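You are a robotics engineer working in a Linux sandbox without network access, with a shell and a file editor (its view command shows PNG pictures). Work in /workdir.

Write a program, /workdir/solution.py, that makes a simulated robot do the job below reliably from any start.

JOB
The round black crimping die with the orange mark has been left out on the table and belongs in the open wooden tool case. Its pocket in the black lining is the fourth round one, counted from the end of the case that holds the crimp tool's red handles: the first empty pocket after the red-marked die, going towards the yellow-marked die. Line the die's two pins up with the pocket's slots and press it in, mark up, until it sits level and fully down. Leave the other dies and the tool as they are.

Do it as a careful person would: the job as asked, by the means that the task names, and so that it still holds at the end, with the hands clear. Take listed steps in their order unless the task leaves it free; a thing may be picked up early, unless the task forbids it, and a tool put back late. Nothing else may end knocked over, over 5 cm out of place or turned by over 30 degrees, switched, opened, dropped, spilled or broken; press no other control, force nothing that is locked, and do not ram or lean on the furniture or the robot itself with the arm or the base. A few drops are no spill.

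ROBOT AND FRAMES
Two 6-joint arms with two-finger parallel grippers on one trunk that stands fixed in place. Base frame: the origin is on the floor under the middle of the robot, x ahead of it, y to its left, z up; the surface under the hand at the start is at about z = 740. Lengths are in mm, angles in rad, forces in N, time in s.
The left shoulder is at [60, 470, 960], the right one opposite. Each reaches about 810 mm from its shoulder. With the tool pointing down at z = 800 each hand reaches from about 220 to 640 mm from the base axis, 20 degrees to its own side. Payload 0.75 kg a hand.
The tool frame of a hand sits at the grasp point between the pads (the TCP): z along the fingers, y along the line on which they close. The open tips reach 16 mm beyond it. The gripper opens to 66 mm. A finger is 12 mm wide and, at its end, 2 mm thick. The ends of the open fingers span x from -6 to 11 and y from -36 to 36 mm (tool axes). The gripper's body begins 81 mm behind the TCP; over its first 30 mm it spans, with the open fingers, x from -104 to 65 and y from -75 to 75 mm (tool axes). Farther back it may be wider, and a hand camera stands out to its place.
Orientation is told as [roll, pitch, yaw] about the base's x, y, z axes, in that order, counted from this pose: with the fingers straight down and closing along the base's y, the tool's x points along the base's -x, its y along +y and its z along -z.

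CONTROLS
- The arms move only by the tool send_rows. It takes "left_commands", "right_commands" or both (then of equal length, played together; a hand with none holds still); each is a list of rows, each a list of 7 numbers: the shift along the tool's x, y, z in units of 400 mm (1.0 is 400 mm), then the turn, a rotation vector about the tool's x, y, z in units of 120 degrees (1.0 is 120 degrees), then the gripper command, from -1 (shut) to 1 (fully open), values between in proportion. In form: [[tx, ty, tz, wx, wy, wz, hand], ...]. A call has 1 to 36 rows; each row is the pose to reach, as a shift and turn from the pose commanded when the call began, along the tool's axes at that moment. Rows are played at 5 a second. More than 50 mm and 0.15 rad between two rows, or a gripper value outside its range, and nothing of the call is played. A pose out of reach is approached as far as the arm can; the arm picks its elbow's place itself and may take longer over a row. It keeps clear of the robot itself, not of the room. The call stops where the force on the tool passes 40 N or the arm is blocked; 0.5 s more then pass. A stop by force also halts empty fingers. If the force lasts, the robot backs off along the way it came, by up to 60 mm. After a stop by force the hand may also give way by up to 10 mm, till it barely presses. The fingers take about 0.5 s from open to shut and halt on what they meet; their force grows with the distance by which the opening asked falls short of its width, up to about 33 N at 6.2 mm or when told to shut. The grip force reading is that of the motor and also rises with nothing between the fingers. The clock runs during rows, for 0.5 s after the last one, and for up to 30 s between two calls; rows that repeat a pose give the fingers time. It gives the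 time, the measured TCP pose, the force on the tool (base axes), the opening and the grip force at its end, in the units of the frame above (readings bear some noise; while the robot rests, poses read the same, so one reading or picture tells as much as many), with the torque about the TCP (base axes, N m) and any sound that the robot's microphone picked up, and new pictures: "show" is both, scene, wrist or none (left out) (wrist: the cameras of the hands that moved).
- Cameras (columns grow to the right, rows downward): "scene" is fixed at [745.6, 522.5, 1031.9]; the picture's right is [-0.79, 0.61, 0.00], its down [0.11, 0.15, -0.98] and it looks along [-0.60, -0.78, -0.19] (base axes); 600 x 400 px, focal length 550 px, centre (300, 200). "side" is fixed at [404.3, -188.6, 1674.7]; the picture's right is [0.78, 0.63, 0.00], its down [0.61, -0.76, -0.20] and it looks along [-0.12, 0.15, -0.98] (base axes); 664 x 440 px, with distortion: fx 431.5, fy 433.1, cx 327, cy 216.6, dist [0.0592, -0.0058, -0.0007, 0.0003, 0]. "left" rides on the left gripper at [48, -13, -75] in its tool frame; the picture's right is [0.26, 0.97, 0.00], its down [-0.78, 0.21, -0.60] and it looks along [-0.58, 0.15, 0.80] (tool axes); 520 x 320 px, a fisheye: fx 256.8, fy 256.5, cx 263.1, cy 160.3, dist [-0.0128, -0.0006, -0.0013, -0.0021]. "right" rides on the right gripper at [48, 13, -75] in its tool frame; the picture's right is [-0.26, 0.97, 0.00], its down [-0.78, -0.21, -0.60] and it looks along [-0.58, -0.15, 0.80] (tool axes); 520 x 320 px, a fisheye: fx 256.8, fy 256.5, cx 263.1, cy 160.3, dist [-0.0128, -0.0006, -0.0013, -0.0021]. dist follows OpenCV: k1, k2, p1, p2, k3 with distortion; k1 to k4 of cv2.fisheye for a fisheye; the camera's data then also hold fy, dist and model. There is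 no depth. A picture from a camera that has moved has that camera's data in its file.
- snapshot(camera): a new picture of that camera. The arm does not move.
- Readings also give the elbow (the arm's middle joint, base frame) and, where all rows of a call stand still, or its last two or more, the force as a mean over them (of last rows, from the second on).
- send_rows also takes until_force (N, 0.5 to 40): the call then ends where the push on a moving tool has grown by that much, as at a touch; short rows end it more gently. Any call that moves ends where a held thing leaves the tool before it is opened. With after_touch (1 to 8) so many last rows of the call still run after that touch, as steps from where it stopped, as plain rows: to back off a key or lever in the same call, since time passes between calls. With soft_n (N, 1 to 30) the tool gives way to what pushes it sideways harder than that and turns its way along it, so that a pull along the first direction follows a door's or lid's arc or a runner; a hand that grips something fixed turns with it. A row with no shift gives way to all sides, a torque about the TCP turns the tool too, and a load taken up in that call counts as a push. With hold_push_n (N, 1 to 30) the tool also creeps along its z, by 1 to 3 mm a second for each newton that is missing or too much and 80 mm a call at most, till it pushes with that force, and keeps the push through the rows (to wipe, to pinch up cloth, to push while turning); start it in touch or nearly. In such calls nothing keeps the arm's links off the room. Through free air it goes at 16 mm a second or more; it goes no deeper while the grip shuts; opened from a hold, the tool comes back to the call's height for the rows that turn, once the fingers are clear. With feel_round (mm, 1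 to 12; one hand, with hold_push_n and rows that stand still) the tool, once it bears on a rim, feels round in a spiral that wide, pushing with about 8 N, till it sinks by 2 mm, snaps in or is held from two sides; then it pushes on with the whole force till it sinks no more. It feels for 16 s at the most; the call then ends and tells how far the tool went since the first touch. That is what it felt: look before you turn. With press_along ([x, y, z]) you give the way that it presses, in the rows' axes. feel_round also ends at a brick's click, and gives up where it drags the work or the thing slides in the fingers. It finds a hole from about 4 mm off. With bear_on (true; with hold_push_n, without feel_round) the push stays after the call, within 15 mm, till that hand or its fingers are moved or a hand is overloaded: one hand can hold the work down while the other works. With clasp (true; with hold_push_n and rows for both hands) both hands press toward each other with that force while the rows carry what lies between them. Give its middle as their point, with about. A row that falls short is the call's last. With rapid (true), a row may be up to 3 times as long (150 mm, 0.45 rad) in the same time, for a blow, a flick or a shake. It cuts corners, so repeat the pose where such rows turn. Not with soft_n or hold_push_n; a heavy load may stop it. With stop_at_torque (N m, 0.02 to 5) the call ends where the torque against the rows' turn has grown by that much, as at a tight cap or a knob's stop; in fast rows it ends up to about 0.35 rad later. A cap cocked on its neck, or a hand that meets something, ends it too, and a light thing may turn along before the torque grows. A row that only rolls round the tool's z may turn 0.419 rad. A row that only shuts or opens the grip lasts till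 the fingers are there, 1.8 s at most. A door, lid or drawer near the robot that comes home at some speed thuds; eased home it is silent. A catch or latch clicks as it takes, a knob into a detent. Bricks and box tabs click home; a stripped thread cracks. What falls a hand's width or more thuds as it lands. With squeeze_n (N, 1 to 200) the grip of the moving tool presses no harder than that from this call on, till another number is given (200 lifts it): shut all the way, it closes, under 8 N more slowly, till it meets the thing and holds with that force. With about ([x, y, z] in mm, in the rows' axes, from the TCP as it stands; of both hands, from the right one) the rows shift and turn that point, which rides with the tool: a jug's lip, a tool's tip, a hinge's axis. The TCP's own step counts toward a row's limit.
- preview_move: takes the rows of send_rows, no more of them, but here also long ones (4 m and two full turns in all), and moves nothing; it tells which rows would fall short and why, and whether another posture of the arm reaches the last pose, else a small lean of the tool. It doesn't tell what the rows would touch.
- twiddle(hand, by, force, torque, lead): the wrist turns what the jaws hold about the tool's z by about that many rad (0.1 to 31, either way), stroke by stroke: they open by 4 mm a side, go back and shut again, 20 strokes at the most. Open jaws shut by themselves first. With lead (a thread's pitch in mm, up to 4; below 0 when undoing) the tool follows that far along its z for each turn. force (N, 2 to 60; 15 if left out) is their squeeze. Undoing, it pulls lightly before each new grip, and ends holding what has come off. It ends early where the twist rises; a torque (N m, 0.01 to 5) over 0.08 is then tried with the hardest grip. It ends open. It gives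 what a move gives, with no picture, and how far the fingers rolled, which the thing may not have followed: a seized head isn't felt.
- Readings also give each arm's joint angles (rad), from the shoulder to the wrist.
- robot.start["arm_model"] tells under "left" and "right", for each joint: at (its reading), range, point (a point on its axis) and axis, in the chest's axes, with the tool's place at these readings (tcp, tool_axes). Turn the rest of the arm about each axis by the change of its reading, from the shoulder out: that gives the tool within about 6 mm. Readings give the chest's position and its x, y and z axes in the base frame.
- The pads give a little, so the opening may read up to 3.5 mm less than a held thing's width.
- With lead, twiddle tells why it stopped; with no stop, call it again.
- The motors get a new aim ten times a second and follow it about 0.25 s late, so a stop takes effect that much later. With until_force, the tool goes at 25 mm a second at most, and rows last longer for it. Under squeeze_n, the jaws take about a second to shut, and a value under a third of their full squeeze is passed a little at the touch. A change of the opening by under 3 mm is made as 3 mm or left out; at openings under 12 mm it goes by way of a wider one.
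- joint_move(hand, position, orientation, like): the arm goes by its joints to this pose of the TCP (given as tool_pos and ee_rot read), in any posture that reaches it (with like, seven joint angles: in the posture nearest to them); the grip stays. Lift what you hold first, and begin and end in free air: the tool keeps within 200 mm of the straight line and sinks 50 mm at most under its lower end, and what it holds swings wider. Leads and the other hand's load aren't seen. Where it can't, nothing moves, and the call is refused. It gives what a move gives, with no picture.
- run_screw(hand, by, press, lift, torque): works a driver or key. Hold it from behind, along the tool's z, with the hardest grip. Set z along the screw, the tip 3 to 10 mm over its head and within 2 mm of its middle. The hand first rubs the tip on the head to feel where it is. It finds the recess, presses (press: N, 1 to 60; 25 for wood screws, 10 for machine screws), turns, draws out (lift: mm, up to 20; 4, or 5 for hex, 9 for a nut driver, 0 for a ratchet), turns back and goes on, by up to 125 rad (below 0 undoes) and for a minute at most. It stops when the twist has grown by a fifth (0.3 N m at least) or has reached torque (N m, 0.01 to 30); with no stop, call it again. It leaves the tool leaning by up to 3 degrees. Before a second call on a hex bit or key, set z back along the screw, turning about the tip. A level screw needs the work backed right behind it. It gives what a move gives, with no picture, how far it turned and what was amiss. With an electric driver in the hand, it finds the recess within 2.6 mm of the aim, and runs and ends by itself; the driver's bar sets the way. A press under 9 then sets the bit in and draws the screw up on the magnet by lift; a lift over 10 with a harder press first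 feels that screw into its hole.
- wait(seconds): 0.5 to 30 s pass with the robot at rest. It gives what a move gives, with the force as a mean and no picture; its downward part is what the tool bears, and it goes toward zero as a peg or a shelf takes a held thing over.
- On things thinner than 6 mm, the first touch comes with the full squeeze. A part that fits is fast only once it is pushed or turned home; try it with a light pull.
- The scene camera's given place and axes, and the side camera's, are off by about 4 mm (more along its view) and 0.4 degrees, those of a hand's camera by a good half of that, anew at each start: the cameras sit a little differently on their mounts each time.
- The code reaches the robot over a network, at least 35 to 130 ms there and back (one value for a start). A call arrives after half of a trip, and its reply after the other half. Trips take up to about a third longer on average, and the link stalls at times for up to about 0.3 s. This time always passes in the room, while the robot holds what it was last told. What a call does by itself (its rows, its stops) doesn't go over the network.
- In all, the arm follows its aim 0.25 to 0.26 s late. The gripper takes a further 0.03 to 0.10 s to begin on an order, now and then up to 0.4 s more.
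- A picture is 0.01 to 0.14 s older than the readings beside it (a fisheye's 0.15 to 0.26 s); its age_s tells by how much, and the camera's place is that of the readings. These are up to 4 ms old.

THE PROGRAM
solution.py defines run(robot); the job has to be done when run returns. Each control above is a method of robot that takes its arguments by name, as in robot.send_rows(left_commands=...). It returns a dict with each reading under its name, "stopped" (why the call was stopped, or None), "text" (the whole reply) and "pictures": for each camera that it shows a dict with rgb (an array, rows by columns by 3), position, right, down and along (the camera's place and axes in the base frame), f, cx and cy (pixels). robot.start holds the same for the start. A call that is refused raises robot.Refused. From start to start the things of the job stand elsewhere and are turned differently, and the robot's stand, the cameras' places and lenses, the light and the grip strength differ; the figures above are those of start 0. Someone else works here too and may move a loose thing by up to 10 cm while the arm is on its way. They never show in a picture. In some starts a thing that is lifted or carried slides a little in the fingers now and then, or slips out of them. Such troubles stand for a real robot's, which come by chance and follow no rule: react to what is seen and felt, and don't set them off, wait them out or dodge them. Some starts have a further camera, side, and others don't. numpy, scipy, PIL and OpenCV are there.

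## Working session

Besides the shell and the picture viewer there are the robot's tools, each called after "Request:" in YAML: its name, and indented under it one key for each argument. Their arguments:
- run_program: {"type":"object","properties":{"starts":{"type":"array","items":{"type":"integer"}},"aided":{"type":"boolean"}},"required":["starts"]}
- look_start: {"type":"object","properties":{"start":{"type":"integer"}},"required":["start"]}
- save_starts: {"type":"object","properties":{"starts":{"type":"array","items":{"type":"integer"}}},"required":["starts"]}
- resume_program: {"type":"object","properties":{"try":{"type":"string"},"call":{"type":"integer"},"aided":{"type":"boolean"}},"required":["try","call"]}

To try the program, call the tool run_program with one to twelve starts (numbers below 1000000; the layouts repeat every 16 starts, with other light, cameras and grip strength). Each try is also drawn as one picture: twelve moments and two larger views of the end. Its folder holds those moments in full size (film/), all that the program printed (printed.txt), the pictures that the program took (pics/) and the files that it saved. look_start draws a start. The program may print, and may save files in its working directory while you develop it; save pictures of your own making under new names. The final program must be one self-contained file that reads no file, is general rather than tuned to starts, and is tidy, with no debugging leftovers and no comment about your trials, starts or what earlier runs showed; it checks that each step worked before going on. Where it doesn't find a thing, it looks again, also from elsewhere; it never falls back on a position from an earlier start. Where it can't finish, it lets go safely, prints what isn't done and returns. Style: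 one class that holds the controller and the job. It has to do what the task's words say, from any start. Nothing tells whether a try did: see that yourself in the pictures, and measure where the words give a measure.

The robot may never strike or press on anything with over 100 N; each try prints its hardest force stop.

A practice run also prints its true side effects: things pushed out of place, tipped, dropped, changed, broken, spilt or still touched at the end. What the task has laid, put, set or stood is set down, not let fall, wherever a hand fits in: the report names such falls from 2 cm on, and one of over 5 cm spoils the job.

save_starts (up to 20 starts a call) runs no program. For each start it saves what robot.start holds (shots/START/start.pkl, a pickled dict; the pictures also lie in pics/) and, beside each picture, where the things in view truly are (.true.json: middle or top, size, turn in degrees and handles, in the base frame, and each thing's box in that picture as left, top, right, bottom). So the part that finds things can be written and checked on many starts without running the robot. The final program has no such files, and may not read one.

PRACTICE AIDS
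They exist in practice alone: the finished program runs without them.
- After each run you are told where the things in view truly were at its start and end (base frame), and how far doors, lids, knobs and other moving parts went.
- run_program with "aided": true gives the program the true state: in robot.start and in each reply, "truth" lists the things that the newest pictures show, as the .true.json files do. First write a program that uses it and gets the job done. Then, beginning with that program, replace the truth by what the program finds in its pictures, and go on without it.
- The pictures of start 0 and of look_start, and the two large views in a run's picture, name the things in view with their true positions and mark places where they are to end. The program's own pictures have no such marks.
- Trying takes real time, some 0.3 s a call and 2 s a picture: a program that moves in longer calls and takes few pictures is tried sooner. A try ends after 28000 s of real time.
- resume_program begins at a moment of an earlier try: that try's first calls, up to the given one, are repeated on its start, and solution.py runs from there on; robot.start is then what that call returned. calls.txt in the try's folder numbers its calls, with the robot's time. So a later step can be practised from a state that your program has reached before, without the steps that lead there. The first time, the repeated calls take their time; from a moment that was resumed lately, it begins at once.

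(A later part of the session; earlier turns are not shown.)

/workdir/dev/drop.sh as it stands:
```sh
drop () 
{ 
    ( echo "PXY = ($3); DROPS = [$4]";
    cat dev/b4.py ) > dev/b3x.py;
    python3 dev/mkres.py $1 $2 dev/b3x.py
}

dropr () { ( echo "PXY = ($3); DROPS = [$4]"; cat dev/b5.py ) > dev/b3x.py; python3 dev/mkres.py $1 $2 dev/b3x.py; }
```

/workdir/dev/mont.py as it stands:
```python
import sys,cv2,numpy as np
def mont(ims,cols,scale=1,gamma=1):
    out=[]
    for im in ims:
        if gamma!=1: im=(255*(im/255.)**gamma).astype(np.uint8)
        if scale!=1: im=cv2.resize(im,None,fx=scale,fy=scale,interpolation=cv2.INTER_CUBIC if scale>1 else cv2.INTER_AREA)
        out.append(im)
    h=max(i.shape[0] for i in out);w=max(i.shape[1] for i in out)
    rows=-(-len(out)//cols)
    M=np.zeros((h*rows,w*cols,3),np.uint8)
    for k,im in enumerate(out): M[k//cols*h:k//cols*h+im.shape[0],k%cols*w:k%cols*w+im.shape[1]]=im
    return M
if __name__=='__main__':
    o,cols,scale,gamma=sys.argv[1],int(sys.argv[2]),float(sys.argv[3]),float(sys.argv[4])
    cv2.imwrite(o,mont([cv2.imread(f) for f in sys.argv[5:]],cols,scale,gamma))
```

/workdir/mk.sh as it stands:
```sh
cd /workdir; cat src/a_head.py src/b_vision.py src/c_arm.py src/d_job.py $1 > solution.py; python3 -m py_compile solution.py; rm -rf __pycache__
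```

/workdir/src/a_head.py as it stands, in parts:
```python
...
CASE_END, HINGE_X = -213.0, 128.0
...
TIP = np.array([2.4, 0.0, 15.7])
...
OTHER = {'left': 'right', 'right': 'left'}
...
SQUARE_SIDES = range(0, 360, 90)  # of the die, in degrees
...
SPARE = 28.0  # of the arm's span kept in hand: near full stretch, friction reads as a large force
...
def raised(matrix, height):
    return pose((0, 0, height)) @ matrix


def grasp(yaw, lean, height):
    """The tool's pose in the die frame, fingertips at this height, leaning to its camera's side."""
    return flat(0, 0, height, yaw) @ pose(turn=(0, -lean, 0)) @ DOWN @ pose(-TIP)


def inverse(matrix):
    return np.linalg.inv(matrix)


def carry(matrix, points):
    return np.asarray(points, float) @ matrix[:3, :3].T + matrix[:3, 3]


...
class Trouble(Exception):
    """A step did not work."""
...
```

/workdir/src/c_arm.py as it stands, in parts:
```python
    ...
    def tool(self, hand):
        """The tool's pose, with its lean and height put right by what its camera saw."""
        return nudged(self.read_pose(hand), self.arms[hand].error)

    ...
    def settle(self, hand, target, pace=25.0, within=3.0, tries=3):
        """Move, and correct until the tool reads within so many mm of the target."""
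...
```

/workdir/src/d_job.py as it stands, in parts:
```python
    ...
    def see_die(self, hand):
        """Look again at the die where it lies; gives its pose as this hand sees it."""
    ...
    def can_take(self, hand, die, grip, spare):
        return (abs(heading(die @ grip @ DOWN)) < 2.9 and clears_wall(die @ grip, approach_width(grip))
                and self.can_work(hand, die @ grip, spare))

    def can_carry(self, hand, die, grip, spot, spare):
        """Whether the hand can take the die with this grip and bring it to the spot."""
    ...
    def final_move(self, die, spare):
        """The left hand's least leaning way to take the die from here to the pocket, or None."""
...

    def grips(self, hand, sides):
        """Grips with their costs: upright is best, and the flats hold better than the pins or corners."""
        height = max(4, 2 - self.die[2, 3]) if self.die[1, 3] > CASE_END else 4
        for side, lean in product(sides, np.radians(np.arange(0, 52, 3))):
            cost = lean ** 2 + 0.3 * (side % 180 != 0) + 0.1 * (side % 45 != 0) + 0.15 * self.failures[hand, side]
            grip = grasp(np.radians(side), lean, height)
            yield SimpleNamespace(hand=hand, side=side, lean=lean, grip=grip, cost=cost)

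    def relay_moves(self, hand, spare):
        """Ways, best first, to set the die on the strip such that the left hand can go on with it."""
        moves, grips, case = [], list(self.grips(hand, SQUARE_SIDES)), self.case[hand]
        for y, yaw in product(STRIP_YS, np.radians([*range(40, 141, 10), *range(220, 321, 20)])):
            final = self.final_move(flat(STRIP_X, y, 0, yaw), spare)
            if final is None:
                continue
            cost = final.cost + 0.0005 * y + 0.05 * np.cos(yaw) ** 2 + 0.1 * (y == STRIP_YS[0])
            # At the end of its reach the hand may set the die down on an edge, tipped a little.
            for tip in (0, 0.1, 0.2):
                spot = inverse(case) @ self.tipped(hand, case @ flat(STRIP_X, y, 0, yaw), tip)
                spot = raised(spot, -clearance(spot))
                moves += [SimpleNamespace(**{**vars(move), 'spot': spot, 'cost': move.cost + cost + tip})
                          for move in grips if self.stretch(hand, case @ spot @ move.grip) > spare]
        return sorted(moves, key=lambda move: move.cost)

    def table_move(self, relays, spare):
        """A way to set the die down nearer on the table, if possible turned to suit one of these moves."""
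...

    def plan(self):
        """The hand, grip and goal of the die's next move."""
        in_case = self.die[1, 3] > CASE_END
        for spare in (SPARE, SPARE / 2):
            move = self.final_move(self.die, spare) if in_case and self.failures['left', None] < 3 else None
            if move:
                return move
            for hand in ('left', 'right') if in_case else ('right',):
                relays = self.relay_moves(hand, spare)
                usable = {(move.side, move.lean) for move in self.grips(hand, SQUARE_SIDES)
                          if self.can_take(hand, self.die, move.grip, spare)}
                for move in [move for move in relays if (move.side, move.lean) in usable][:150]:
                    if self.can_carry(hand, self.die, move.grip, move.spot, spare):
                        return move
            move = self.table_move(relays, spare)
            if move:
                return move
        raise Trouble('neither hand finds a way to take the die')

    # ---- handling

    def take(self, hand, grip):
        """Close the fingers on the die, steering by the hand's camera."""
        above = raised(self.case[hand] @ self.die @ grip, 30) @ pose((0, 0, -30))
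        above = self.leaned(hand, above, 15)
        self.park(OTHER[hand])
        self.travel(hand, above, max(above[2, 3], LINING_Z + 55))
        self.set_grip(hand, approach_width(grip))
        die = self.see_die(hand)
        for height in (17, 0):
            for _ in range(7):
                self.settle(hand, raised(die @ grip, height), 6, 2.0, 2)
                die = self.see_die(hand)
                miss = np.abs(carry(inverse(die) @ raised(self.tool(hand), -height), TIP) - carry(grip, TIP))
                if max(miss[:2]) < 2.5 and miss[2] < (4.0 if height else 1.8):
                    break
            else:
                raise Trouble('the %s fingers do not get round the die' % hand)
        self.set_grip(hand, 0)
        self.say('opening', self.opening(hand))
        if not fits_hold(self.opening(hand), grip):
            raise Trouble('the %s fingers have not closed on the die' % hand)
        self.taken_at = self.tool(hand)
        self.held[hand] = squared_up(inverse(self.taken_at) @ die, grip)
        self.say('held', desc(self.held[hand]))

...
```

Request:
resume_program:
  try: "016_start25"
  call: 28
  aided: true

```text
start 25: the program ran to its end; ended at 148 s after 66 calls; force stops 0; side effects: die orange is still touched; picture: runs/018_start25/film.png
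truly, at the start (base frame, mm): orange marked die middle [536.0, -300.0, 746.0], turned -14.0 degrees; fourth die pocket top [440.0, 127.0, 751.0], turned -90.0 degrees; test set power switch middle [681.0, -416.0, 889.0], turned to -14.0 degrees (shut -14.0, open 14.0); yellow marked die middle [440.0, 52.0, 757.0], turned -90.0 degrees; locator die middle [432.0, 13.0, 757.0], turned -90.0 degrees; red marked die middle [441.0, 163.0, 757.0], turned -90.0 degrees; mode dial middle [662.0, -535.0, 890.0], turned to -100.0 degrees (shut -100.0, open 50.0); crimp tool case middle [477.0, 95.0, 755.0], turned -90.0 degrees; spare screw packet middle [467.0, -22.0, 757.0], turned -90.0 degrees; small hex key middle [443.0, -52.0, 752.0], turned -90.0 degrees; crimp tool handle middle [489.0, 183.0, 759.0], turned to -0.0 degrees (shut 0.0, open 13.0); crimp ram middle [505.0, -4.0, 758.0], slid to -0.0 (shut 0.0, open 4.0); crimp tool middle [522.0, 95.0, 759.0], turned -90.0 degrees; crimp gauge middle [516.0, 160.0, 753.0], turned -84.0 degrees; instruction sheet middle [636.0, 84.0, 824.0], its own corners [[692.0, -58.0, 876.0], [691.0, 226.0, 876.0], [580.0, 226.0, 772.0], [580.0, -58.0, 773.0]], 76% lying open; test phone cord middle [475.0, 329.0, 769.0]
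truly, at the end (base frame, mm): orange marked die middle [435.0, 122.0, 788.0], turned -92.0 degrees; fourth die pocket top [440.0, 127.0, 751.0], turned -90.0 degrees; red marked die middle [441.0, 163.0, 757.0], turned -90.0 degrees; crimp tool case middle [477.0, 95.0, 755.0], turned -90.0 degrees; yellow marked die middle [440.0, 52.0, 757.0], turned -90.0 degrees; crimp tool handle middle [489.0, 183.0, 759.0], turned to -0.0 degrees (shut 0.0, open 13.0); crimp gauge middle [516.0, 160.0, 753.0], turned -84.0 degrees; crimp tool middle [522.0, 95.0, 759.0], turned -90.0 degrees; locator die middle [432.0, 13.0, 757.0], turned -90.0 degrees; crimp ram middle [505.0, -4.0, 758.0], slid to -0.0 (shut 0.0, open 4.0); spare screw packet middle [467.0, -22.0, 757.0], turned -90.0 degrees; small hex key middle [443.0, -52.0, 752.0], turned -90.0 degrees; red jumper wire middle [481.0, 311.0, 745.0]; instruction sheet middle [636.0, 84.0, 824.0], its own corners [[692.0, -58.0, 876.0], [692.0, 226.0, 876.0], [580.0, 226.0, 772.0], [580.0, -58.0, 773.0]], 76% lying open; case lid middle [642.0, 95.0, 821.0], turned to 137.0 degrees (shut 0.0, open 137.0); test phone cord middle [475.0, 329.0, 769.0]
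truly, parts that move: test set power switch turns from -14 (shut) to 14 (open) degrees: -14 at the start, -14 to -14 on the way, -14 at the end; mode dial turns from -100 (shut) to 50 (open) degrees: -100 at the start, -100 to -100 on the way, -100 at the end; crimp tool handle turns from 0 (shut) to 13 (open) degrees: -0 at the start, -0 to -0 on the way, -0 at the end; crimp ram slides from 0 (shut) to 4 (open) mm: -0 at the start, -0 to -0 on the way, -0 at the end; case lid turns from 0 (shut) to 137 (open) degrees: 137 at the start, 137 to 137 on the way, 137 at the end; second case latch turns from 0 (shut) to 110 (open) degrees: 84 at the start, 84 to 84.1 on the way, 84.1 at the end; carton lid turns from 0 (shut) to 240 (open) degrees: 238.7 at the start, 238.7 to 238.7 on the way, 238.7 at the end; gun lever turns from 0 (shut) to 20 (open) degrees: -0 at the start, -0 to -0 on the way, -0 at the end
DROP (29, -206, 22, 60) landed (array([  18., -206.,   14.]), 151.0, 0) call 4
   plan [  18.9 -205.6    7.9] rpy [ 0.4  1.7 61.9] left 270 33.0
   plan [ 25.6 -76.    0.2] rpy [ 4.2  0.4 89.7] left None 8.0
   in the left hand
```

```bash
cd /workdir && . dev/drop.sh; dropr 016_start25 28 "440,127" "(29,-190,22,None),(29,-172,22,None),(29,-150,22,None)"
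```

```text
(no output)
```

Request:
resume_program:
  try: "016_start25"
  call: 28
  aided: true

```text
start 25: the program ran to its end; ended at 427 s after 275 calls; force stops 2, the hardest at 40 N; side effects: die orange was not pressed home; picture: runs/019_start25/film.png
truly, at the start (base frame, mm): orange marked die middle [536.0, -300.0, 746.0], turned -14.0 degrees; fourth die pocket top [440.0, 127.0, 751.0], turned -90.0 degrees; test set power switch middle [681.0, -416.0, 889.0], turned to -14.0 degrees (shut -14.0, open 14.0); yellow marked die middle [440.0, 52.0, 757.0], turned -90.0 degrees; locator die middle [432.0, 13.0, 757.0], turned -90.0 degrees; red marked die middle [441.0, 163.0, 757.0], turned -90.0 degrees; mode dial middle [662.0, -535.0, 890.0], turned to -100.0 degrees (shut -100.0, open 50.0); crimp tool case middle [477.0, 95.0, 755.0], turned -90.0 degrees; spare screw packet middle [467.0, -22.0, 757.0], turned -90.0 degrees; small hex key middle [443.0, -52.0, 752.0], turned -90.0 degrees; crimp tool handle middle [489.0, 183.0, 759.0], turned to -0.0 degrees (shut 0.0, open 13.0); crimp ram middle [505.0, -4.0, 758.0], slid to -0.0 (shut 0.0, open 4.0); crimp tool middle [522.0, 95.0, 759.0], turned -90.0 degrees; crimp gauge middle [516.0, 160.0, 753.0], turned -84.0 degrees; instruction sheet middle [636.0, 84.0, 824.0], its own corners [[692.0, -58.0, 876.0], [691.0, 226.0, 876.0], [580.0, 226.0, 772.0], [580.0, -58.0, 773.0]], 76% lying open; test phone cord middle [475.0, 329.0, 769.0]
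truly, at the end (base frame, mm): orange marked die middle [457.0, -59.0, 771.0], turned 149.0 degrees; fourth die pocket top [440.0, 127.0, 751.0], turned -90.0 degrees; test phone cord middle [475.0, 329.0, 769.0]; red jumper wire middle [481.0, 311.0, 745.0]; carton lid middle [541.0, 402.0, 775.0], turned to 238.7 degrees (shut 0.0, open 240.0); phone carton middle [543.0, 329.0, 775.0], turned -90.0 degrees; test phone middle [551.0, 336.0, 771.0], turned -90.0 degrees; red marked die middle [441.0, 164.0, 757.0], turned -90.0 degrees; crimp tool handle middle [489.0, 183.0, 759.0], turned to -0.0 degrees (shut 0.0, open 13.0); test set power switch middle [681.0, -416.0, 889.0], turned to -14.0 degrees (shut -14.0, open 14.0); crimp gauge middle [516.0, 160.0, 753.0], turned -84.0 degrees; small hex key middle [442.0, -51.0, 752.0], turned -90.0 degrees; mode dial middle [662.0, -535.0, 890.0], turned to -100.0 degrees (shut -100.0, open 50.0); crimp tool case middle [477.0, 95.0, 755.0], turned -90.0 degrees; spare screw packet middle [464.0, -19.0, 757.0], turned -90.0 degrees; yellow marked die middle [439.0, 53.0, 757.0], turned -90.0 degrees
truly, parts that move: test set power switch turns from -14 (shut) to 14 (open) degrees: -14 at the start, -14 to -14 on the way, -14 at the end; mode dial turns from -100 (shut) to 50 (open) degrees: -100 at the start, -100 to -100 on the way, -100 at the end; crimp tool handle turns from 0 (shut) to 13 (open) degrees: -0 at the start, -0 to -0 on the way, -0 at the end; crimp ram slides from 0 (shut) to 4 (open) mm: -0 at the start, -0 to -0 on the way, -0 at the end; case lid turns from 0 (shut) to 137 (open) degrees: 137 at the start, 137 to 137 on the way, 137 at the end; second case latch turns from 0 (shut) to 110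 (open) degrees: 84 at the start, 84 to 85.2 on the way, 85.2 at the end; carton lid turns from 0 (shut) to 240 (open) degrees: 238.7 at the start, 238.7 to 238.7 on the way, 238.7 at the end; gun lever turns from 0 (shut) to 20 (open) degrees: -0 at the start, -0 to -0 on the way, -0 at the end
DROP (29, -190, 22, 60) landed (array([  20., -186.,    9.]), 158.0, 14) call 4
   plan [  19.6 -186.6    2.5] rpy [ 2.7 15.6 68.6] left 270 24.0
   STOP 37 stopped in row 3 (left hand): the force on the tool passed its limit at 40 N (the readings are from after the stop); the commanded pose is now the measured one | 
   trouble the left fingers do not get round the die
   plan [  19.1 -187.9    2.8] rpy [ 1.6 16.3 62.3] left 270 24.0
   STOP 83 stopped in row 3 (left hand): the force on the tool passed its limit at 40 N (the readings are from after the stop); the commanded pose is now the measured one | 
   trouble the left fingers do not get round the die
   plan [  18.5 -187.8    2.8] rpy [ 0.1 15.2 61.3] left 270 21.0
   trouble the left fingers do not get round the die
   plan [  18.1 -187.9    2.9] rpy [-0.7 15.5 60.1] left 270 21.0
   trouble the left fingers do not get round the die
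   plan [  18.  -187.8    2.8] rpy [-0.7 15.3 59.5] left 270 21.0
   trouble the left fingers do not get round the die
   plan [  17.9 -187.8    2.8] rpy [-0.9 15.3 59.4] left 270 21.0
   trouble the left fingers do not get round the die
   GAVE UP (array([  17., -186.,    9.]), 149.0, 13)
```

```bash
cd /workdir && cut -c1-170 runs/019_start25/debug.txt | grep -v "^[0-9]*   top" | sed -n 1,48p; sed -n 1,30p dev/rp.py
```

```text
   TRUE 1 [459.0, -66.0, 785.0] 149.0 7 [776.0, 793.0]
   TRUE 2 [460.0, -64.0, 789.0] 149.0 7 [781.0, 797.0]
   TRUE 3 [460.0, -59.0, 771.0] 158.0 14 [758.0, 784.0]
DROP (29, -190, 22, 60) landed (array([  20., -186.,    9.]), 158.0, 14) call 4
13 case right [462.  130.7 762. ] rpy [ 0.   0.  -7.2] share 0.99 n 145 score 0.86 err [-0.1  1.2] -1.7 tip [  19.1 -188.5   58.9]
15 case right [464.3 131.5 762. ] rpy [ 0.   0.  -7.3] share 1.00 n 125 score 0.77 err [0.5 0.7] -0.8 tip [  31.9 -205.8   43.1]
17 case right [459.1 128.  762. ] rpy [ 0.   0.  -7.3] share 0.99 n 301 score 0.84 err [-0.1  1. ] -1.2 tip [  -4.1 -160.8   36.7]
17 DIE [  19.6 -186.6    2.5] rpy [ 2.7 15.6 68.6]
   plan [  19.6 -186.6    2.5] rpy [ 2.7 15.6 68.6] left 270 24.0
17 PLAN left side 270 lean 24.0 yaws [-15.4  -0. ] [ 29. -75.   0.] rpy [ 0.  0. 90.]
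24 case left [431.2 136.1 762. ] rpy [0.  0.  4.7] share 0.99 n 228 score 0.88 err [ 2.7 -5.8] -3.3 tip [  13.  -176.8   63.2]
26 case left [430.3 135.1 762. ] rpy [0.  0.  4.7] share 0.95 n 158 score 0.89 err [ 2.8 -5.7] -3.7 tip [  20.8 -184.2   22.5]
   TRUE 27 [459.0, -60.0, 771.0] 157.0 14 [759.0, 784.0]
   TRUE 28 [459.0, -60.0, 771.0] 157.0 14 [759.0, 783.0]
29 case left [430.1 135.  762. ] rpy [0.  0.  4.8] share 0.96 n 135 score 0.88 err [ 2.6 -5.7] -3.5 tip [  21.8 -188.    13.1]
   TRUE 31 [459.0, -60.0, 771.0] 156.0 14 [759.0, 784.0]
32 case left [430.2 134.9 762. ] rpy [0.  0.  4.8] share 0.97 n 128 score 0.88 err [ 2.6 -5.7] -3.8 tip [  21.4 -188.6   12.7]
   TRUE 34 [460.0, -60.0, 771.0] 155.0 14 [759.0, 784.0]
35 case left [430.5 134.6 762. ] rpy [0.  0.  4.8] share 0.96 n 126 score 0.88 err [ 2.6 -5.8] -3.6 tip [  21.3 -188.9   12.7]
   TRUE 36 [459.0, -60.0, 772.0] 155.0 14 [759.0, 784.0]
   STOP 37 stopped in row 3 (left hand): the force on the tool passed its limit at 40 N (the readings are from after the stop); the commanded pose is now the measured one
   TRUE 37 [459.0, -60.0, 772.0] 155.0 14 [759.0, 785.0]
38 case left [430.7 134.7 762. ] rpy [0.  0.  4.7] share 0.98 n 127 score 0.87 err [ 2.7 -5.9] -3.9 tip [  21.2 -189.2   12.9]
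   TRUE 40 [459.0, -60.0, 772.0] 154.0 14 [759.0, 785.0]
41 case left [430.9 134.5 762. ] rpy [0.  0.  4.6] share 0.94 n 118 score 0.87 err [ 2.7 -5.8] -4.0 tip [  20.8 -189.2   12.8]
   TRUE 42 [459.0, -60.0, 772.0] 154.0 15 [759.0, 785.0]
   TRUE 43 [459.0, -60.0, 772.0] 154.0 15 [758.0, 785.0]
44 case left [430.6 134.3 762. ] rpy [0.  0.  4.8] share 0.96 n 120 score 0.87 err [ 2.6 -5.8] -3.9 tip [  20.7 -189.3   12.7]
47 case left [430.5 134.3 762. ] rpy [0.  0.  4.8] share 0.95 n 119 score 0.87 err [ 2.6 -5.8] -3.9 tip [  20.8 -189.2   12.5]
   trouble the left fingers do not get round the die
   TRUE 48 [459.0, -60.0, 771.0] 152.0 14 [758.0, 784.0]
53 case right [462.9 130.  762. ] rpy [ 0.   0.  -7.2] share 0.99 n 156 score 0.87 err [0.3 1. ] -1.9 tip [  16.  -192.7   55.3]
55 case right [464.2 131.4 762. ] rpy [ 0.   0.  -7.2] share 0.98 n 122 score 0.76 err [0.4 0.9] -1.7 tip [  32.4 -205.9   40.2]
57 case right [458.6 127.9 762. ] rpy [ 0.  0. -7.] share 0.98 n 300 score 0.84 err [-0.1  0.9] -1.3 tip [  -4.9 -160.6   37.8]
57 DIE [  19.1 -187.9    2.8] rpy [ 1.6 16.3 62.3]
   plan [  19.1 -187.9    2.8] rpy [ 1.6 16.3 62.3] left 270 24.0
57 PLAN left side 270 lean 24.0 yaws [-21.1  -0. ] [ 29. -75.   0.] rpy [ 0.  0. 90.]
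64 case left [431.7 135.6 762. ] rpy [0.  0.  4.6] share 0.99 n 215 score 0.89 err [ 2.7 -5.9] -4.1 tip [  12.3 -177.6   62.9]
66 case left [430.6 134.4 762. ] rpy [0.  0.  4.7] share 0.97 n 132 score 0.87 err [ 2.6 -5.8] -4.3 tip [  19.7 -184.9   23.2]
69 case left [431.2 134.4 762. ] rpy [0.  0.  4.7] share 0.93 n 103 score 0.87 err [ 2.6 -5.9] -4.5 tip [  21.3 -189.8   13.3]
72 case left [431.  134.2 762. ] rpy [0.  0.  4.7] share 0.96 n 107 score 0.87 err [ 2.7 -5.8] -4.7 tip [  21.1 -189.7   13.1]
   TRUE 73 [459.0, -60.0, 771.0] 152.0 14 [759.0, 784.0]
75 case left [431.1 134.2 762. ] rpy [0.  0.  4.6] share 0.96 n 106 score 0.87 err [ 2.6 -5.8] -4.6 tip [  21.7 -189.8   13.1]
   TRUE 76 [459.0, -60.0, 771.0] 152.0 14 [759.0, 783.0]
78 case left [430.9 134.3 762. ] rpy [0.  0.  4.7] share 0.96 n 108 score 0.87 err [ 2.6 -5.9] -4.5 tip [  21.3 -189.7   12.7]
81 case left [431.1 134.2 762. ] rpy [0.  0.  4.7] share 0.95 n 106 score 0.87 err [ 2.6 -5.9] -4.5 tip [  21.4 -189.6   12.9]
   STOP 83 stopped in row 3 (left hand): the force on the tool passed its limit at 40 N (the readings are from after the stop); the commanded pose is now the measured one
84 case left [431.4 134.4 762. ] rpy [0.  0.  4.7] share 0.95 n 106 score 0.87 err [ 2.7 -5.9] -4.5 tip [  21.7 -190.    13.4]
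import sys,pickle,time,json,glob,os; sys.path.insert(0,'dev')
import numpy as np,cv2
from mont import mont
np.set_printoptions(suppress=True,linewidth=200,precision=2)
G={}; exec(compile(''.join(open(f'src/{p}.py').read() for p in ['a_head','b_vision','c_arm','d_job']),'sol','exec'),G)
globals().update({k:v for k,v in G.items() if not k.startswith('__')})
def desc(T): return '%s rpy %s'%(T[:3,3],Rotation.from_matrix(T[:3,:3]).as_euler('xyz',degrees=True))
G['desc']=desc
DieJob.say=lambda self,*a: print(*a)
def loadlog(run): return pickle.load(open(glob.glob(f'runs/{run}*/log.pkl')[0],'rb'))
def at(log,n):
    """job with the state at call n (a snapshot); gives job, view"""
    j=DieJob(SimpleNamespace(start=log[0][1]))
    for k in range(n+1):
        if 'left_tool_pos' in log[k][1]: j.reading=log[k][1]
    st=log[n][2]
    if st:
        j.case=st['case']; j.mount=st['mount']
        for h in j.arms:
            j.arms[h].error=st['error'][h]; j.arms[h].aim=st['aim'][h]; j.arms[h].sag=st['sag'][h]
        for k,v in st.get('more',{}).items(): setattr(j,k,v)
    j.calibrated={'left','right'}
    pics=log[n][1].get('pictures') or {}
    v=[j.make_view(h,pics[h]) for h in ('left','right') if h in pics]
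    return j,(v[0] if v else None)
def true(log,n,name='orange marked die'):
    for k in range(n,-1,-1):
        for t in log[k][1].get('truth') or []:
            if t['name']==name: return t
def draw(view,items,scale=2,mask=True,gamma=.6):
```

View /workdir/runs/019_start25/film.png

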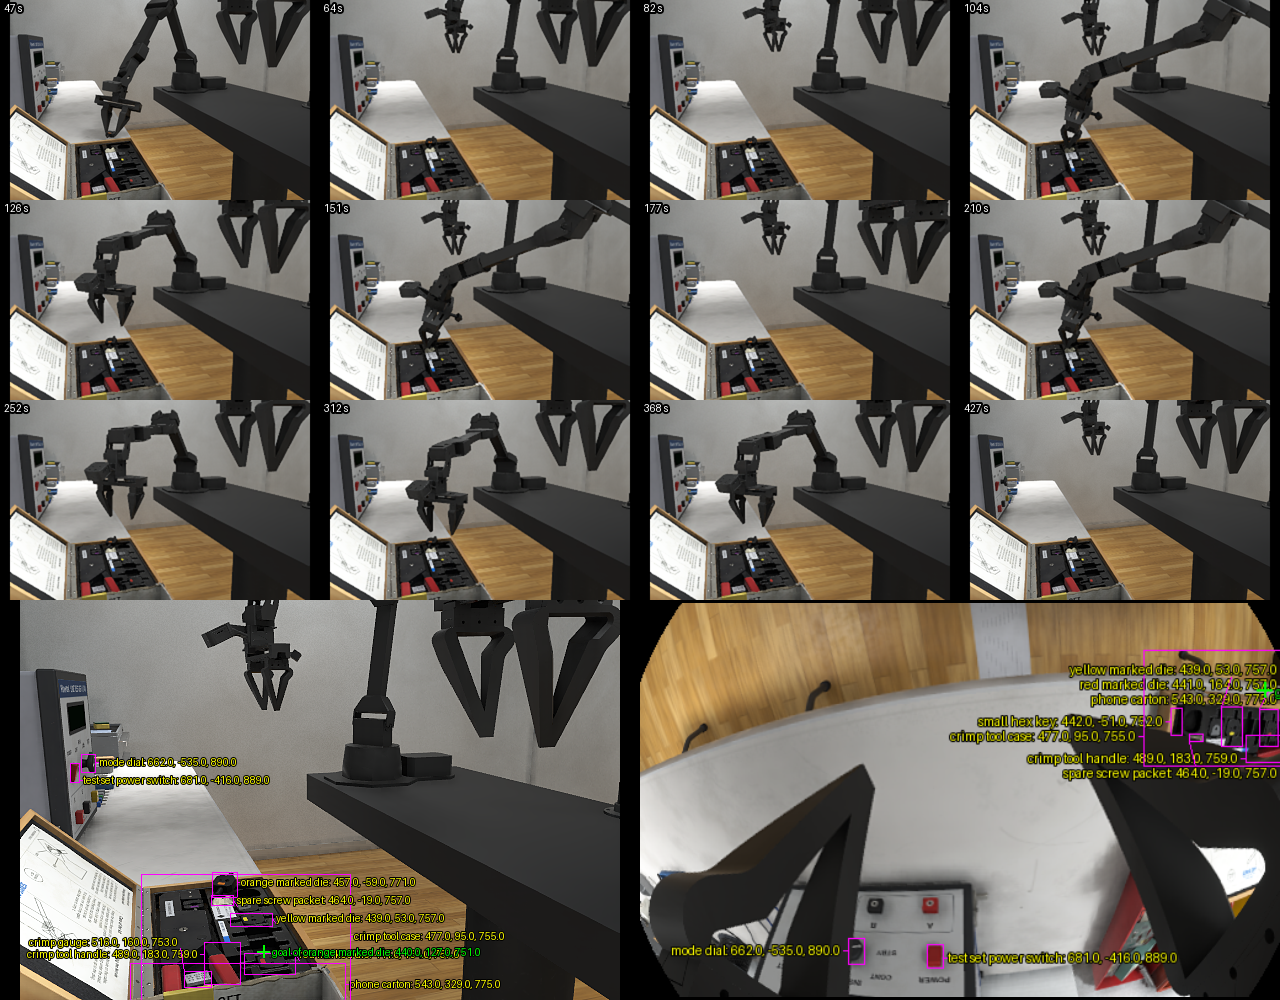

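```bash
cd /workdir && cp -r src dev/src_016 && python3 - <<'EOF'
p='src/d_job.py'; s=open(p).read()
old=s[s.index('    def grips(self, hand, sides):'):s.index('    def relay_moves(')]
new='''    def grips(self, hand, sides):
        """Grips with their costs: upright, with the fingers level and across the flats is best."""
        height = max(4, 2 - self.die[2, 3]) if self.die[1, 3] > CASE_END else 4
        for side, lean in product(sides, np.radians(np.arange(0, 52, 3))):
            grip = grasp(np.radians(side), lean, height)
            cost = lean ** 2 + 2 * abs((self.die @ grip)[2, 1]) + 0.3 * (side % 180 != 0) + 0.1 * (side % 45 != 0)
            cost += 0.15 * self.failures[hand, side] ** 2
            yield SimpleNamespace(hand=hand, side=side, lean=lean, grip=grip, cost=cost)

'''
s=s.replace(old,new)
old=s[s.index('    def plan(self):'):s.index('    # ---- handling')]
new='''    def best_relay(self, hand, relays, spare):
        """The first of these moves that the hand can make from where the die lies, or None."""
        usable = {(move.side, move.lean) for move in self.grips(hand, SQUARE_SIDES)
                  if self.can_take(hand, self.die, move.grip, spare)}
        moves = [move for move in relays if (move.side, move.lean) in usable][:150]
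        return next((move for move in moves if self.can_carry(hand, self.die, move.grip, move.spot, spare)), None)

    def plan(self):
        """The hand, grip and goal of the die's next move."""
        in_case = self.die[1, 3] > CASE_END
        for spare in (SPARE, SPARE / 2):
            move = self.final_move(self.die, spare) if in_case and self.failures['left', None] < 3 else None
            if move:
                return move
            relays = {hand: self.relay_moves(hand, spare) for hand in (OTHER if in_case else ['right'])}
            moves = list(filter(None, (self.best_relay(hand, relays[hand], spare) for hand in relays)))
            if all(self.failures[move.hand, move.side] > 2 for move in moves):
                moves += filter(None, [self.table_move(relays['right'], spare)])
            if moves:
                return min(moves, key=lambda move: move.cost)
        raise Trouble('neither hand finds a way to take the die')

'''
s=s.replace(old,new)
open(p,'w').write(s)
EOF
. dev/drop.sh; dropr 016_start25 28 "440,127" "(29,-190,22,None),(29,-172,22,None),(29,-150,22,None),(29,-198,22,None)"
```

```text
(no output)
```

Request:
resume_program:
  try: "016_start25"
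  call: 28
  aided: true

```text
start 25: the program ran to its end; ended at 365 s after 222 calls; force stops 0; side effects: die orange is still touched; picture: runs/020_start25/film.png
truly, at the start (base frame, mm): orange marked die middle [536.0, -300.0, 746.0], turned -14.0 degrees; fourth die pocket top [440.0, 127.0, 751.0], turned -90.0 degrees; test set power switch middle [681.0, -416.0, 889.0], turned to -14.0 degrees (shut -14.0, open 14.0); yellow marked die middle [440.0, 52.0, 757.0], turned -90.0 degrees; locator die middle [432.0, 13.0, 757.0], turned -90.0 degrees; red marked die middle [441.0, 163.0, 757.0], turned -90.0 degrees; mode dial middle [662.0, -535.0, 890.0], turned to -100.0 degrees (shut -100.0, open 50.0); crimp tool case middle [477.0, 95.0, 755.0], turned -90.0 degrees; spare screw packet middle [467.0, -22.0, 757.0], turned -90.0 degrees; small hex key middle [443.0, -52.0, 752.0], turned -90.0 degrees; crimp tool handle middle [489.0, 183.0, 759.0], turned to -0.0 degrees (shut 0.0, open 13.0); crimp ram middle [505.0, -4.0, 758.0], slid to -0.0 (shut 0.0, open 4.0); crimp tool middle [522.0, 95.0, 759.0], turned -90.0 degrees; crimp gauge middle [516.0, 160.0, 753.0], turned -84.0 degrees; instruction sheet middle [636.0, 84.0, 824.0], its own corners [[692.0, -58.0, 876.0], [691.0, 226.0, 876.0], [580.0, 226.0, 772.0], [580.0, -58.0, 773.0]], 76% lying open; test phone cord middle [475.0, 329.0, 769.0]
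truly, at the end (base frame, mm): orange marked die middle [437.0, 123.0, 783.0], turned -90.0 degrees; fourth die pocket top [441.0, 126.0, 751.0], turned -90.0 degrees; red marked die middle [442.0, 163.0, 757.0], turned -90.0 degrees; crimp tool case middle [478.0, 94.0, 755.0], turned -90.0 degrees; yellow marked die middle [441.0, 52.0, 757.0], turned -90.0 degrees; crimp tool handle middle [488.0, 181.0, 759.0], turned to -0.0 degrees (shut 0.0, open 13.0); crimp gauge middle [517.0, 160.0, 753.0], turned -84.0 degrees; crimp tool middle [523.0, 94.0, 759.0], turned -89.0 degrees; locator die middle [433.0, 13.0, 757.0], turned -90.0 degrees; crimp ram middle [509.0, -6.0, 758.0], slid to -0.0 (shut 0.0, open 4.0); spare screw packet middle [467.0, -21.0, 757.0], turned -93.0 degrees; small hex key middle [444.0, -52.0, 752.0], turned -90.0 degrees; red jumper wire middle [481.0, 311.0, 745.0]; instruction sheet middle [637.0, 84.0, 824.0], its own corners [[693.0, -58.0, 876.0], [692.0, 226.0, 876.0], [581.0, 226.0, 772.0], [581.0, -58.0, 773.0]], 76% lying open; case lid middle [643.0, 95.0, 821.0], turned to 137.0 degrees (shut 0.0, open 137.0); test phone cord middle [475.0, 329.0, 769.0]
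truly, parts that move: test set power switch turns from -14 (shut) to 14 (open) degrees: -14 at the start, -14 to -14 on the way, -14 at the end; mode dial turns from -100 (shut) to 50 (open) degrees: -100 at the start, -100 to -100 on the way, -100 at the end; crimp tool handle turns from 0 (shut) to 13 (open) degrees: -0 at the start, -0 to -0 on the way, -0 at the end; crimp ram slides from 0 (shut) to 4 (open) mm: -0 at the start, -0 to -0 on the way, -0 at the end; case lid turns from 0 (shut) to 137 (open) degrees: 137 at the start, 137 to 137 on the way, 137 at the end; second case latch turns from 0 (shut) to 110 (open) degrees: 84 at the start, 84 to 84.7 on the way, 84.7 at the end; carton lid turns from 0 (shut) to 240 (open) degrees: 238.7 at the start, 238.7 to 238.7 on the way, 238.7 at the end; gun lever turns from 0 (shut) to 20 (open) degrees: -0 at the start, -0 to -0 on the way, -0 at the end
DROP (29, -190, 22, 60) landed (array([  20., -186.,    9.]), 158.0, 14) call 4
   plan [  19.5 -187.     2.9] rpy [ 1.9 15.8 68.4] right 0 21.0
DROP (29, -172, 22, 90) landed (array([  32., -173.,    6.]), 179.0, 2) call 30
   plan [  32.4 -172.9    0. ] rpy [ 0.   0.  89.4] left None 32.0
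   trouble the left fingers do not get round the die
   plan [  32.4 -172.6    0. ] rpy [ 0.   0.  89.3] right 0 24.0
   trouble the right fingers do not get round the die
   plan [  30.3 -173.1   -1.2] rpy [-1.1 -2.5 87.4] right 0 21.0
   trouble the right fingers do not get round the die
   plan [  29.7 -173.9   -2. ] rpy [ 0.1  0.6 87.3] left 180 36.0
   plan [ 28.2 -53.8   0. ] rpy [ 0.   0.  90.6] left None 0.0
   in the left hand
```

```bash
cd /workdir && cut -c1-170 runs/020_start25/debug.txt | grep -v "^[0-9]*   top\|TRUE" | sed -n 16,75p | sed 's/ rpy .*tip/ tip/'
```

```text
42 case right [456.3 130.6 762. ] tip [   9.6 -143.7   41.5]
42 DIE [  32.4 -172.9    0. ] rpy [ 0.   0.  89.4]
   plan [  32.4 -172.9    0. ] rpy [ 0.   0.  89.4] left None 32.0
42 PLAN left side None lean 32.0 yaws [-90.6  -0. ] [0. 0. 0.] rpy [  0.   0. 180.]
50 case left [435.6 132.1 762. ] tip [  32.1 -155.6   54.3]
53 case left [435.2 131.4 762. ] tip [  33.2 -172.4   24. ]
56 case left [435.7 131.6 762. ] tip [  33.4 -173.4    8. ]
59 case left [435.7 131.5 762. ] tip [  33.2 -173.2    8. ]
62 case left [435.6 131.5 762. ] tip [  33.7 -173.7    7.9]
65 case left [435.3 131.5 762. ] tip [  33.6 -173.8    7.9]
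68 case left [435.6 131.4 762. ] tip [  33.6 -173.7    7.9]
71 case left [435.5 131.5 762. ] tip [  33.5 -173.8    7.9]
74 case left [435.6 131.3 762. ] tip [  33.6 -173.8    7.9]
   trouble the left fingers do not get round the die
81 case right [460.8 132.1 762. ] tip [  28.9 -175.    54.8]
83 case right [462.9 133.5 762. ] tip [  43.6 -192.2   37.4]
85 case right [456.3 130.3 762. ] tip [  11.1 -144.3   41.3]
85 DIE [  32.4 -172.6    0. ] rpy [ 0.   0.  89.3]
   plan [  32.4 -172.6    0. ] rpy [ 0.   0.  89.3] right 0 24.0
85 PLAN right side 0 lean 24.0 yaws [89.3 90. ] [ 29. -97.   0.] rpy [ 0.  0. 90.]
89 case right [459.4 130.7 762. ] tip [  28.6 -185.7   66.1]
91 case right [458.3 131.8 762. ] tip [  32.8 -174.4   21.8]
94 case right [457.5 132.4 762. ] tip [  35.2 -172.8    7.3]
97 case right [457.8 132.2 762. ] tip [  35.3 -172.5    7. ]
100 case right [457.9 132.4 762. ] tip [  35.4 -172.3    7.1]
103 case right [458.1 132.2 762. ] tip [  35.1 -172.5    7. ]
106 case right [457.6 132.3 762. ] tip [  35.2 -172.1    7. ]
109 case right [457.9 132.3 762. ] tip [  34.7 -172.4    7. ]
112 case right [457.9 132.3 762. ] tip [  34.7 -172.4    6.9]
   trouble the right fingers do not get round the die
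123 case right [459.7 132.4 762. ] tip [  33.2 -169.3   62.6]
125 case right [461.9 134.  762. ] tip [  42.1 -191.4   43.1]
127 case right [456.2 129.4 762. ] tip [   4.9 -143.    40.3]
127 DIE [  30.3 -173.1   -1.2] rpy [-1.1 -2.5 87.4]
   plan [  30.3 -173.1   -1.2] rpy [-1.1 -2.5 87.4] right 0 21.0
127 PLAN right side 0 lean 21.0 yaws [87.8 80. ] [ 29. -97.   0.] rpy [ 0.  0. 80.]
131 case right [459.1 131.6 762. ] tip [  26.4 -188.5   66.4]
134 case right [458.1 132.1 762. ] tip [  30.5 -174.4   17.6]
137 case right [457.7 132.7 762. ] tip [  32.2 -171.3    7. ]
140 case right [457.7 132.8 762. ] tip [  32.6 -170.8    6.8]
143 case right [457.8 132.7 762. ] tip [  32.2 -171.     6.7]
146 case right [457.9 132.8 762. ] tip [  32.3 -171.2    6.8]
149 case right [457.6 132.7 762. ] tip [  32.3 -170.7    6.7]
152 case right [457.4 132.7 762. ] tip [  32.2 -170.6    6.7]
155 case right [457.6 133.  762. ] tip [  32.2 -170.9    6.8]
   trouble the right fingers do not get round the die
164 case right [458.8 132.8 762. ] tip [  29.7 -169.8   53.7]
166 case right [462.6 133.8 762. ] tip [  39.  -192.4   40.4]
168 case right [455.9 129.5 762. ] tip [   4.6 -144.6   41.7]
168 DIE [  29.7 -173.9   -2. ] rpy [ 0.1  0.6 87.3]
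   plan [  29.7 -173.9   -2. ] rpy [ 0.1  0.6 87.3] left 180 36.0
168 PLAN left side 180 lean 36.0 yaws [-92.7 -90. ] [ 29. -55.   0.] rpy [ 0.  0. 90.]
177 case left [439.3 134.6 762. ] tip [  26.4 -157.5   52.6]
180 case left [435.8 131.4 762. ] tip [  28.3 -175.8   17.5]
183 case left [433.6 130.9 762. ] tip [  28.4 -177.8    5.9]
186 case left [433.7 130.7 762. ] tip [  27.7 -179.2    3.3]
187 opening 28.8
187 held [ 6.8  0.  19.3] rpy [180.   36.1  -0. ]
193 case left [446.4 129.  762. ] tip [ 14.7 -52.6  20.4]
193 held die [ 15.2 -50.   15.2] rpy [ 0.4 -3.3 89.4] in hand [ 7.5  0.5 18.5] rpy [-179.9   38.5   -0.1]
```

```bash
cd /workdir && python3 - <<'EOF'
p='src/d_job.py'; s=open(p).read()
old=s[s.index('            for _ in range(7):\n                self.settle(hand, raised(die @ grip'):s.index("            else:\n                raise Trouble('the %s fingers do not get round")]
new='''            # The slack grows, since a finger may have come down on something beside the die.
            for slack in (0, 0, 0.7, 1.4, 2.0, 2.4):
                self.settle(hand, raised(die @ grip, height), 6, 2.0, 2)
                die = self.see_die(hand)
                miss = np.abs(carry(inverse(die) @ raised(self.tool(hand), -height), TIP) - carry(grip, TIP))
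                if max(miss[:2]) < 2.5 + slack / 2 and miss[2] < (4.0 if height else 1.8) + slack:
                    break
'''
s=s.replace(old,new)
open(p,'w').write(s)
EOF
. dev/drop.sh; dropr 016_start25 28 "440,127" "(29,-198,22,None),(36,-152,22,None),(20,-135,22,None),(36,-172,22,None)"
```

```text
(no output)
```

Request:
resume_program:
  try: "016_start25"
  call: 28
  aided: true

```text
start 25: the program ran to its end; ended at 352 s after 182 calls; force stops 0; side effects: die orange is still touched; picture: runs/021_start25/film.png
truly, at the start (base frame, mm): orange marked die middle [536.0, -300.0, 746.0], turned -14.0 degrees; fourth die pocket top [440.0, 127.0, 751.0], turned -90.0 degrees; test set power switch middle [681.0, -416.0, 889.0], turned to -14.0 degrees (shut -14.0, open 14.0); yellow marked die middle [440.0, 52.0, 757.0], turned -90.0 degrees; locator die middle [432.0, 13.0, 757.0], turned -90.0 degrees; red marked die middle [441.0, 163.0, 757.0], turned -90.0 degrees; mode dial middle [662.0, -535.0, 890.0], turned to -100.0 degrees (shut -100.0, open 50.0); crimp tool case middle [477.0, 95.0, 755.0], turned -90.0 degrees; spare screw packet middle [467.0, -22.0, 757.0], turned -90.0 degrees; small hex key middle [443.0, -52.0, 752.0], turned -90.0 degrees; crimp tool handle middle [489.0, 183.0, 759.0], turned to -0.0 degrees (shut 0.0, open 13.0); crimp ram middle [505.0, -4.0, 758.0], slid to -0.0 (shut 0.0, open 4.0); crimp tool middle [522.0, 95.0, 759.0], turned -90.0 degrees; crimp gauge middle [516.0, 160.0, 753.0], turned -84.0 degrees; instruction sheet middle [636.0, 84.0, 824.0], its own corners [[692.0, -58.0, 876.0], [691.0, 226.0, 876.0], [580.0, 226.0, 772.0], [580.0, -58.0, 773.0]], 76% lying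 open; test phone cord middle [475.0, 329.0, 769.0]
truly, at the end (base frame, mm): orange marked die middle [437.0, 123.0, 783.0], turned -91.0 degrees; fourth die pocket top [440.0, 127.0, 751.0], turned -90.0 degrees; red marked die middle [441.0, 163.0, 757.0], turned -90.0 degrees; crimp tool case middle [477.0, 94.0, 755.0], turned -90.0 degrees; yellow marked die middle [440.0, 52.0, 757.0], turned -90.0 degrees; crimp tool handle middle [489.0, 183.0, 759.0], turned to -0.0 degrees (shut 0.0, open 13.0); crimp gauge middle [516.0, 160.0, 753.0], turned -84.0 degrees; crimp tool middle [522.0, 95.0, 759.0], turned -90.0 degrees; locator die middle [432.0, 13.0, 757.0], turned -90.0 degrees; crimp ram middle [505.0, -4.0, 758.0], slid to -0.0 (shut 0.0, open 4.0); spare screw packet middle [467.0, -22.0, 757.0], turned -90.0 degrees; small hex key middle [443.0, -52.0, 752.0], turned -90.0 degrees; red jumper wire middle [481.0, 311.0, 745.0]; instruction sheet middle [636.0, 84.0, 824.0], its own corners [[692.0, -58.0, 876.0], [691.0, 226.0, 876.0], [580.0, 226.0, 772.0], [580.0, -58.0, 773.0]], 76% lying open; case lid middle [642.0, 95.0, 821.0], turned to 137.0 degrees (shut 0.0, open 137.0); test phone cord middle [475.0, 329.0, 769.0]
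truly, parts that move: test set power switch turns from -14 (shut) to 14 (open) degrees: -14 at the start, -14 to -14 on the way, -14 at the end; mode dial turns from -100 (shut) to 50 (open) degrees: -100 at the start, -100 to -100 on the way, -100 at the end; crimp tool handle turns from 0 (shut) to 13 (open) degrees: -0 at the start, -0 to -0 on the way, -0 at the end; crimp ram slides from 0 (shut) to 4 (open) mm: -0 at the start, -0 to -0 on the way, -0 at the end; case lid turns from 0 (shut) to 137 (open) degrees: 137 at the start, 137 to 137 on the way, 137 at the end; second case latch turns from 0 (shut) to 110 (open) degrees: 84 at the start, 84 to 84.1 on the way, 84.1 at the end; carton lid turns from 0 (shut) to 240 (open) degrees: 238.7 at the start, 238.7 to 238.7 on the way, 238.7 at the end; gun lever turns from 0 (shut) to 20 (open) degrees: -0 at the start, -0 to -0 on the way, -0 at the end
DROP (29, -198, 22, 60) landed (array([  16., -196.,   10.]), 151.0, 34) call 4
   plan [  16.9 -199.     4.5] rpy [-21.4  28.8  51.1] left None 0.0
   trouble the case is not seen where it was
   plan [  16.8 -199.     4.6] rpy [-21.2  28.8  51.2] left None 0.0
   trouble the case is not seen where it was
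   plan [  16.5 -199.     4.8] rpy [-21.1  28.9  50.8] left None 0.0
   trouble the case is not seen where it was
   plan [  16.9 -198.9    4.3] rpy [-20.8  28.7  51.5] left 180 0.0
   trouble the case is not seen where it was
   plan [  16.7 -199.     4.6] rpy [-21.3  28.6  50.7] left 0 6.0
   plan [ 27.8 -57.    0. ] rpy [ 0.   0.  59.5] left None 0.0
   in the left hand
```

```bash
cd /workdir && cat dev/plan2.py; nproc
```

```text
exec(open('dev/rp.py').read())
from multiprocessing import Pool
np.set_printoptions(precision=0)
def chain(j):
    out=[]
    for k in range(4):
        m=j.plan(); hand,side,grip,spot=m.hand,m.side,m.grip,m.spot
        out.append('%s%s/%d'%(hand[0],'F' if side is None else side,np.degrees(tilt(grip@DOWN)).round())+('' if side is None else '>%s%d'%('T' if spot[2,3]<0 else 'y%d h'%spot[1,3],round(np.degrees(heading(spot))))+'t%d'%np.degrees(tilt(spot)).round()))
        if spot is GOAL: return out
        j.die=flat(*spot[:2,3],min(spot[2,3],0),heading(spot))
    return out+['LOOP']
DieJob.say=lambda *a:None
L=[]
for i in range(16):
    st=pickle.load(open(f'shots/{i}/start.pkl','rb')); T={}
    for f in glob.glob(f'shots/{i}/pics/*.true.json'):
        for t in json.load(open(f))['things']: T[t['name']]=t
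    c=np.array(T['red marked die']['centre'])-[1,36,-5]; d=T['orange marked die']
    L.append((st,c,np.array(d['centre'][:2])-c[:2],np.radians(d['yaw']-90)))
def one(k):
    r=np.random.default_rng(k); i=k%16; st,c,p,yaw=L[i]
    j=DieJob(SimpleNamespace(start=st))
    j.case={'left':flat(*(c+[*r.normal(size=2)*3,0]),r.normal()*.02),'right':flat(*(c+[*r.normal(size=2)*4,0]),r.normal()*.02)}
    if k>=16:
        a=r.uniform(0,2*np.pi); p=p+r.uniform(60,100)*np.array([np.cos(a),np.sin(a)]); yaw+=r.normal()*.1
    j.die=flat(*p,TABLE,yaw); pts=carry(j.die,np.vstack(DIE_SOLIDS))
    if pts[:,1].max()>-218 or (pts[:,0].max()>223 and pts[:,1].min()<-482): return None
    t=time.time()
    try: ch=chain(j)
    except Trouble: ch=None
    return k,i,p,round(np.degrees(yaw)),ch,round(time.time()-t)
if __name__=='__main__':
    res=Counter()
    with Pool(int(os.environ.get('NP',4))) as P:
        for o in P.imap(one,range(int(sys.argv[1]),int(sys.argv[2]))):
            if o is None: continue
            ch=o[4]; res[len(ch) if ch else 0]+=1
            if o[0]<16 or not ch or len(ch)>3 or o[5]>12 or int(ch[0].split('/')[1].split('>')[0])>38: print(*o,flush=True)
    print(res)
2
```

```bash
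cd /workdir && NP=2 timeout 560 python3 dev/plan2.py 0 200
```

```text
0 0 [  71. -365.] -143 ['r180/0>y-97 h100t0', 'lF/10'] 1
1 1 [ 123. -385.] -35 ['r0/21>y-109 h70t0', 'lF/0'] 1
2 2 [ 168. -351.] 45 ['r0/27>y-75 h70t0', 'lF/8'] 0
3 3 [ 124. -376.] -129 ['r270/15>y-97 h120t6', 'lF/10'] 1
4 4 [ 160. -394.] -160 ['r180/9>y-109 h-100t0', 'lF/0'] 1
5 5 [  39. -349.] -98 ['r180/30>y-109 h-120t0', 'lF/0'] 1
6 6 [ 102. -388.] 78 ['r0/18>y-55 h90t6', 'lF/12'] 0
7 7 [ 123. -345.] 18 ['r0/21>y-54 h80t0', 'lF/14'] 0
8 8 [  85. -425.] -45 ['r0/24>y-75 h70t0', 'lF/6'] 0
9 9 [  96. -427.] -104 ['r0/27>y-75 h60t0', 'lF/6'] 1
10 10 [  79. -319.] -84 ['r90/12>T58t0', 'r0/33>y-110 h81t11', 'lF/20'] 2
11 11 [ 182. -337.] 72 ['r270/27>y-55 h130t0', 'lF/18'] 0
12 12 [  44. -348.] 59 ['r0/15>y-75 h100t6', 'lF/14'] 0
13 13 [ 162. -345.] -166 ['r180/18>y-75 h-120t0', 'lF/0'] 1
14 14 [  39. -339.] -61 ['r0/27>y-55 h101t11', 'lF/26'] 0
15 15 [  92. -365.] -185 ['r270/27>y-109 h130t0', 'lF/20'] 0
27 11 [ 250. -333.] 69 ['r315/39>T117t0', 'r270/27>y-54 h140t0', 'lF/20'] 1
34 2 [ 238. -416.] 46 ['r300/42>T47t0', 'r0/27>y-74 h70t0', 'lF/8'] 1
59 11 [ 281. -333.] 84 None 1
74 10 [ 169. -317.] -75 ['r90/33>T-104t0', 'r0/0>T58t0', 'r0/33>y-109 h81t11', 'lF/20'] 4
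75 11 [ 270. -380.] 83 None 1
100 4 [ 184. -487.] -156 ['r90/45>y-109 h-120t11', 'lF/0'] 2
123 11 [ 245. -370.] 70 ['r300/39>T130t0', 'r270/30>y-55 h130t0', 'lF/18'] 1
148 4 [ 204. -447.] -166 ['r90/42>y-97 h-100t0', 'lF/0'] 1
170 10 [ 160. -290.] -82 ['r135/42>T163t0', 'r270/30>y-110 h140t11', 'lF/10'] 1
Counter({2: 172, 3: 24, 0: 2, 4: 1})
```

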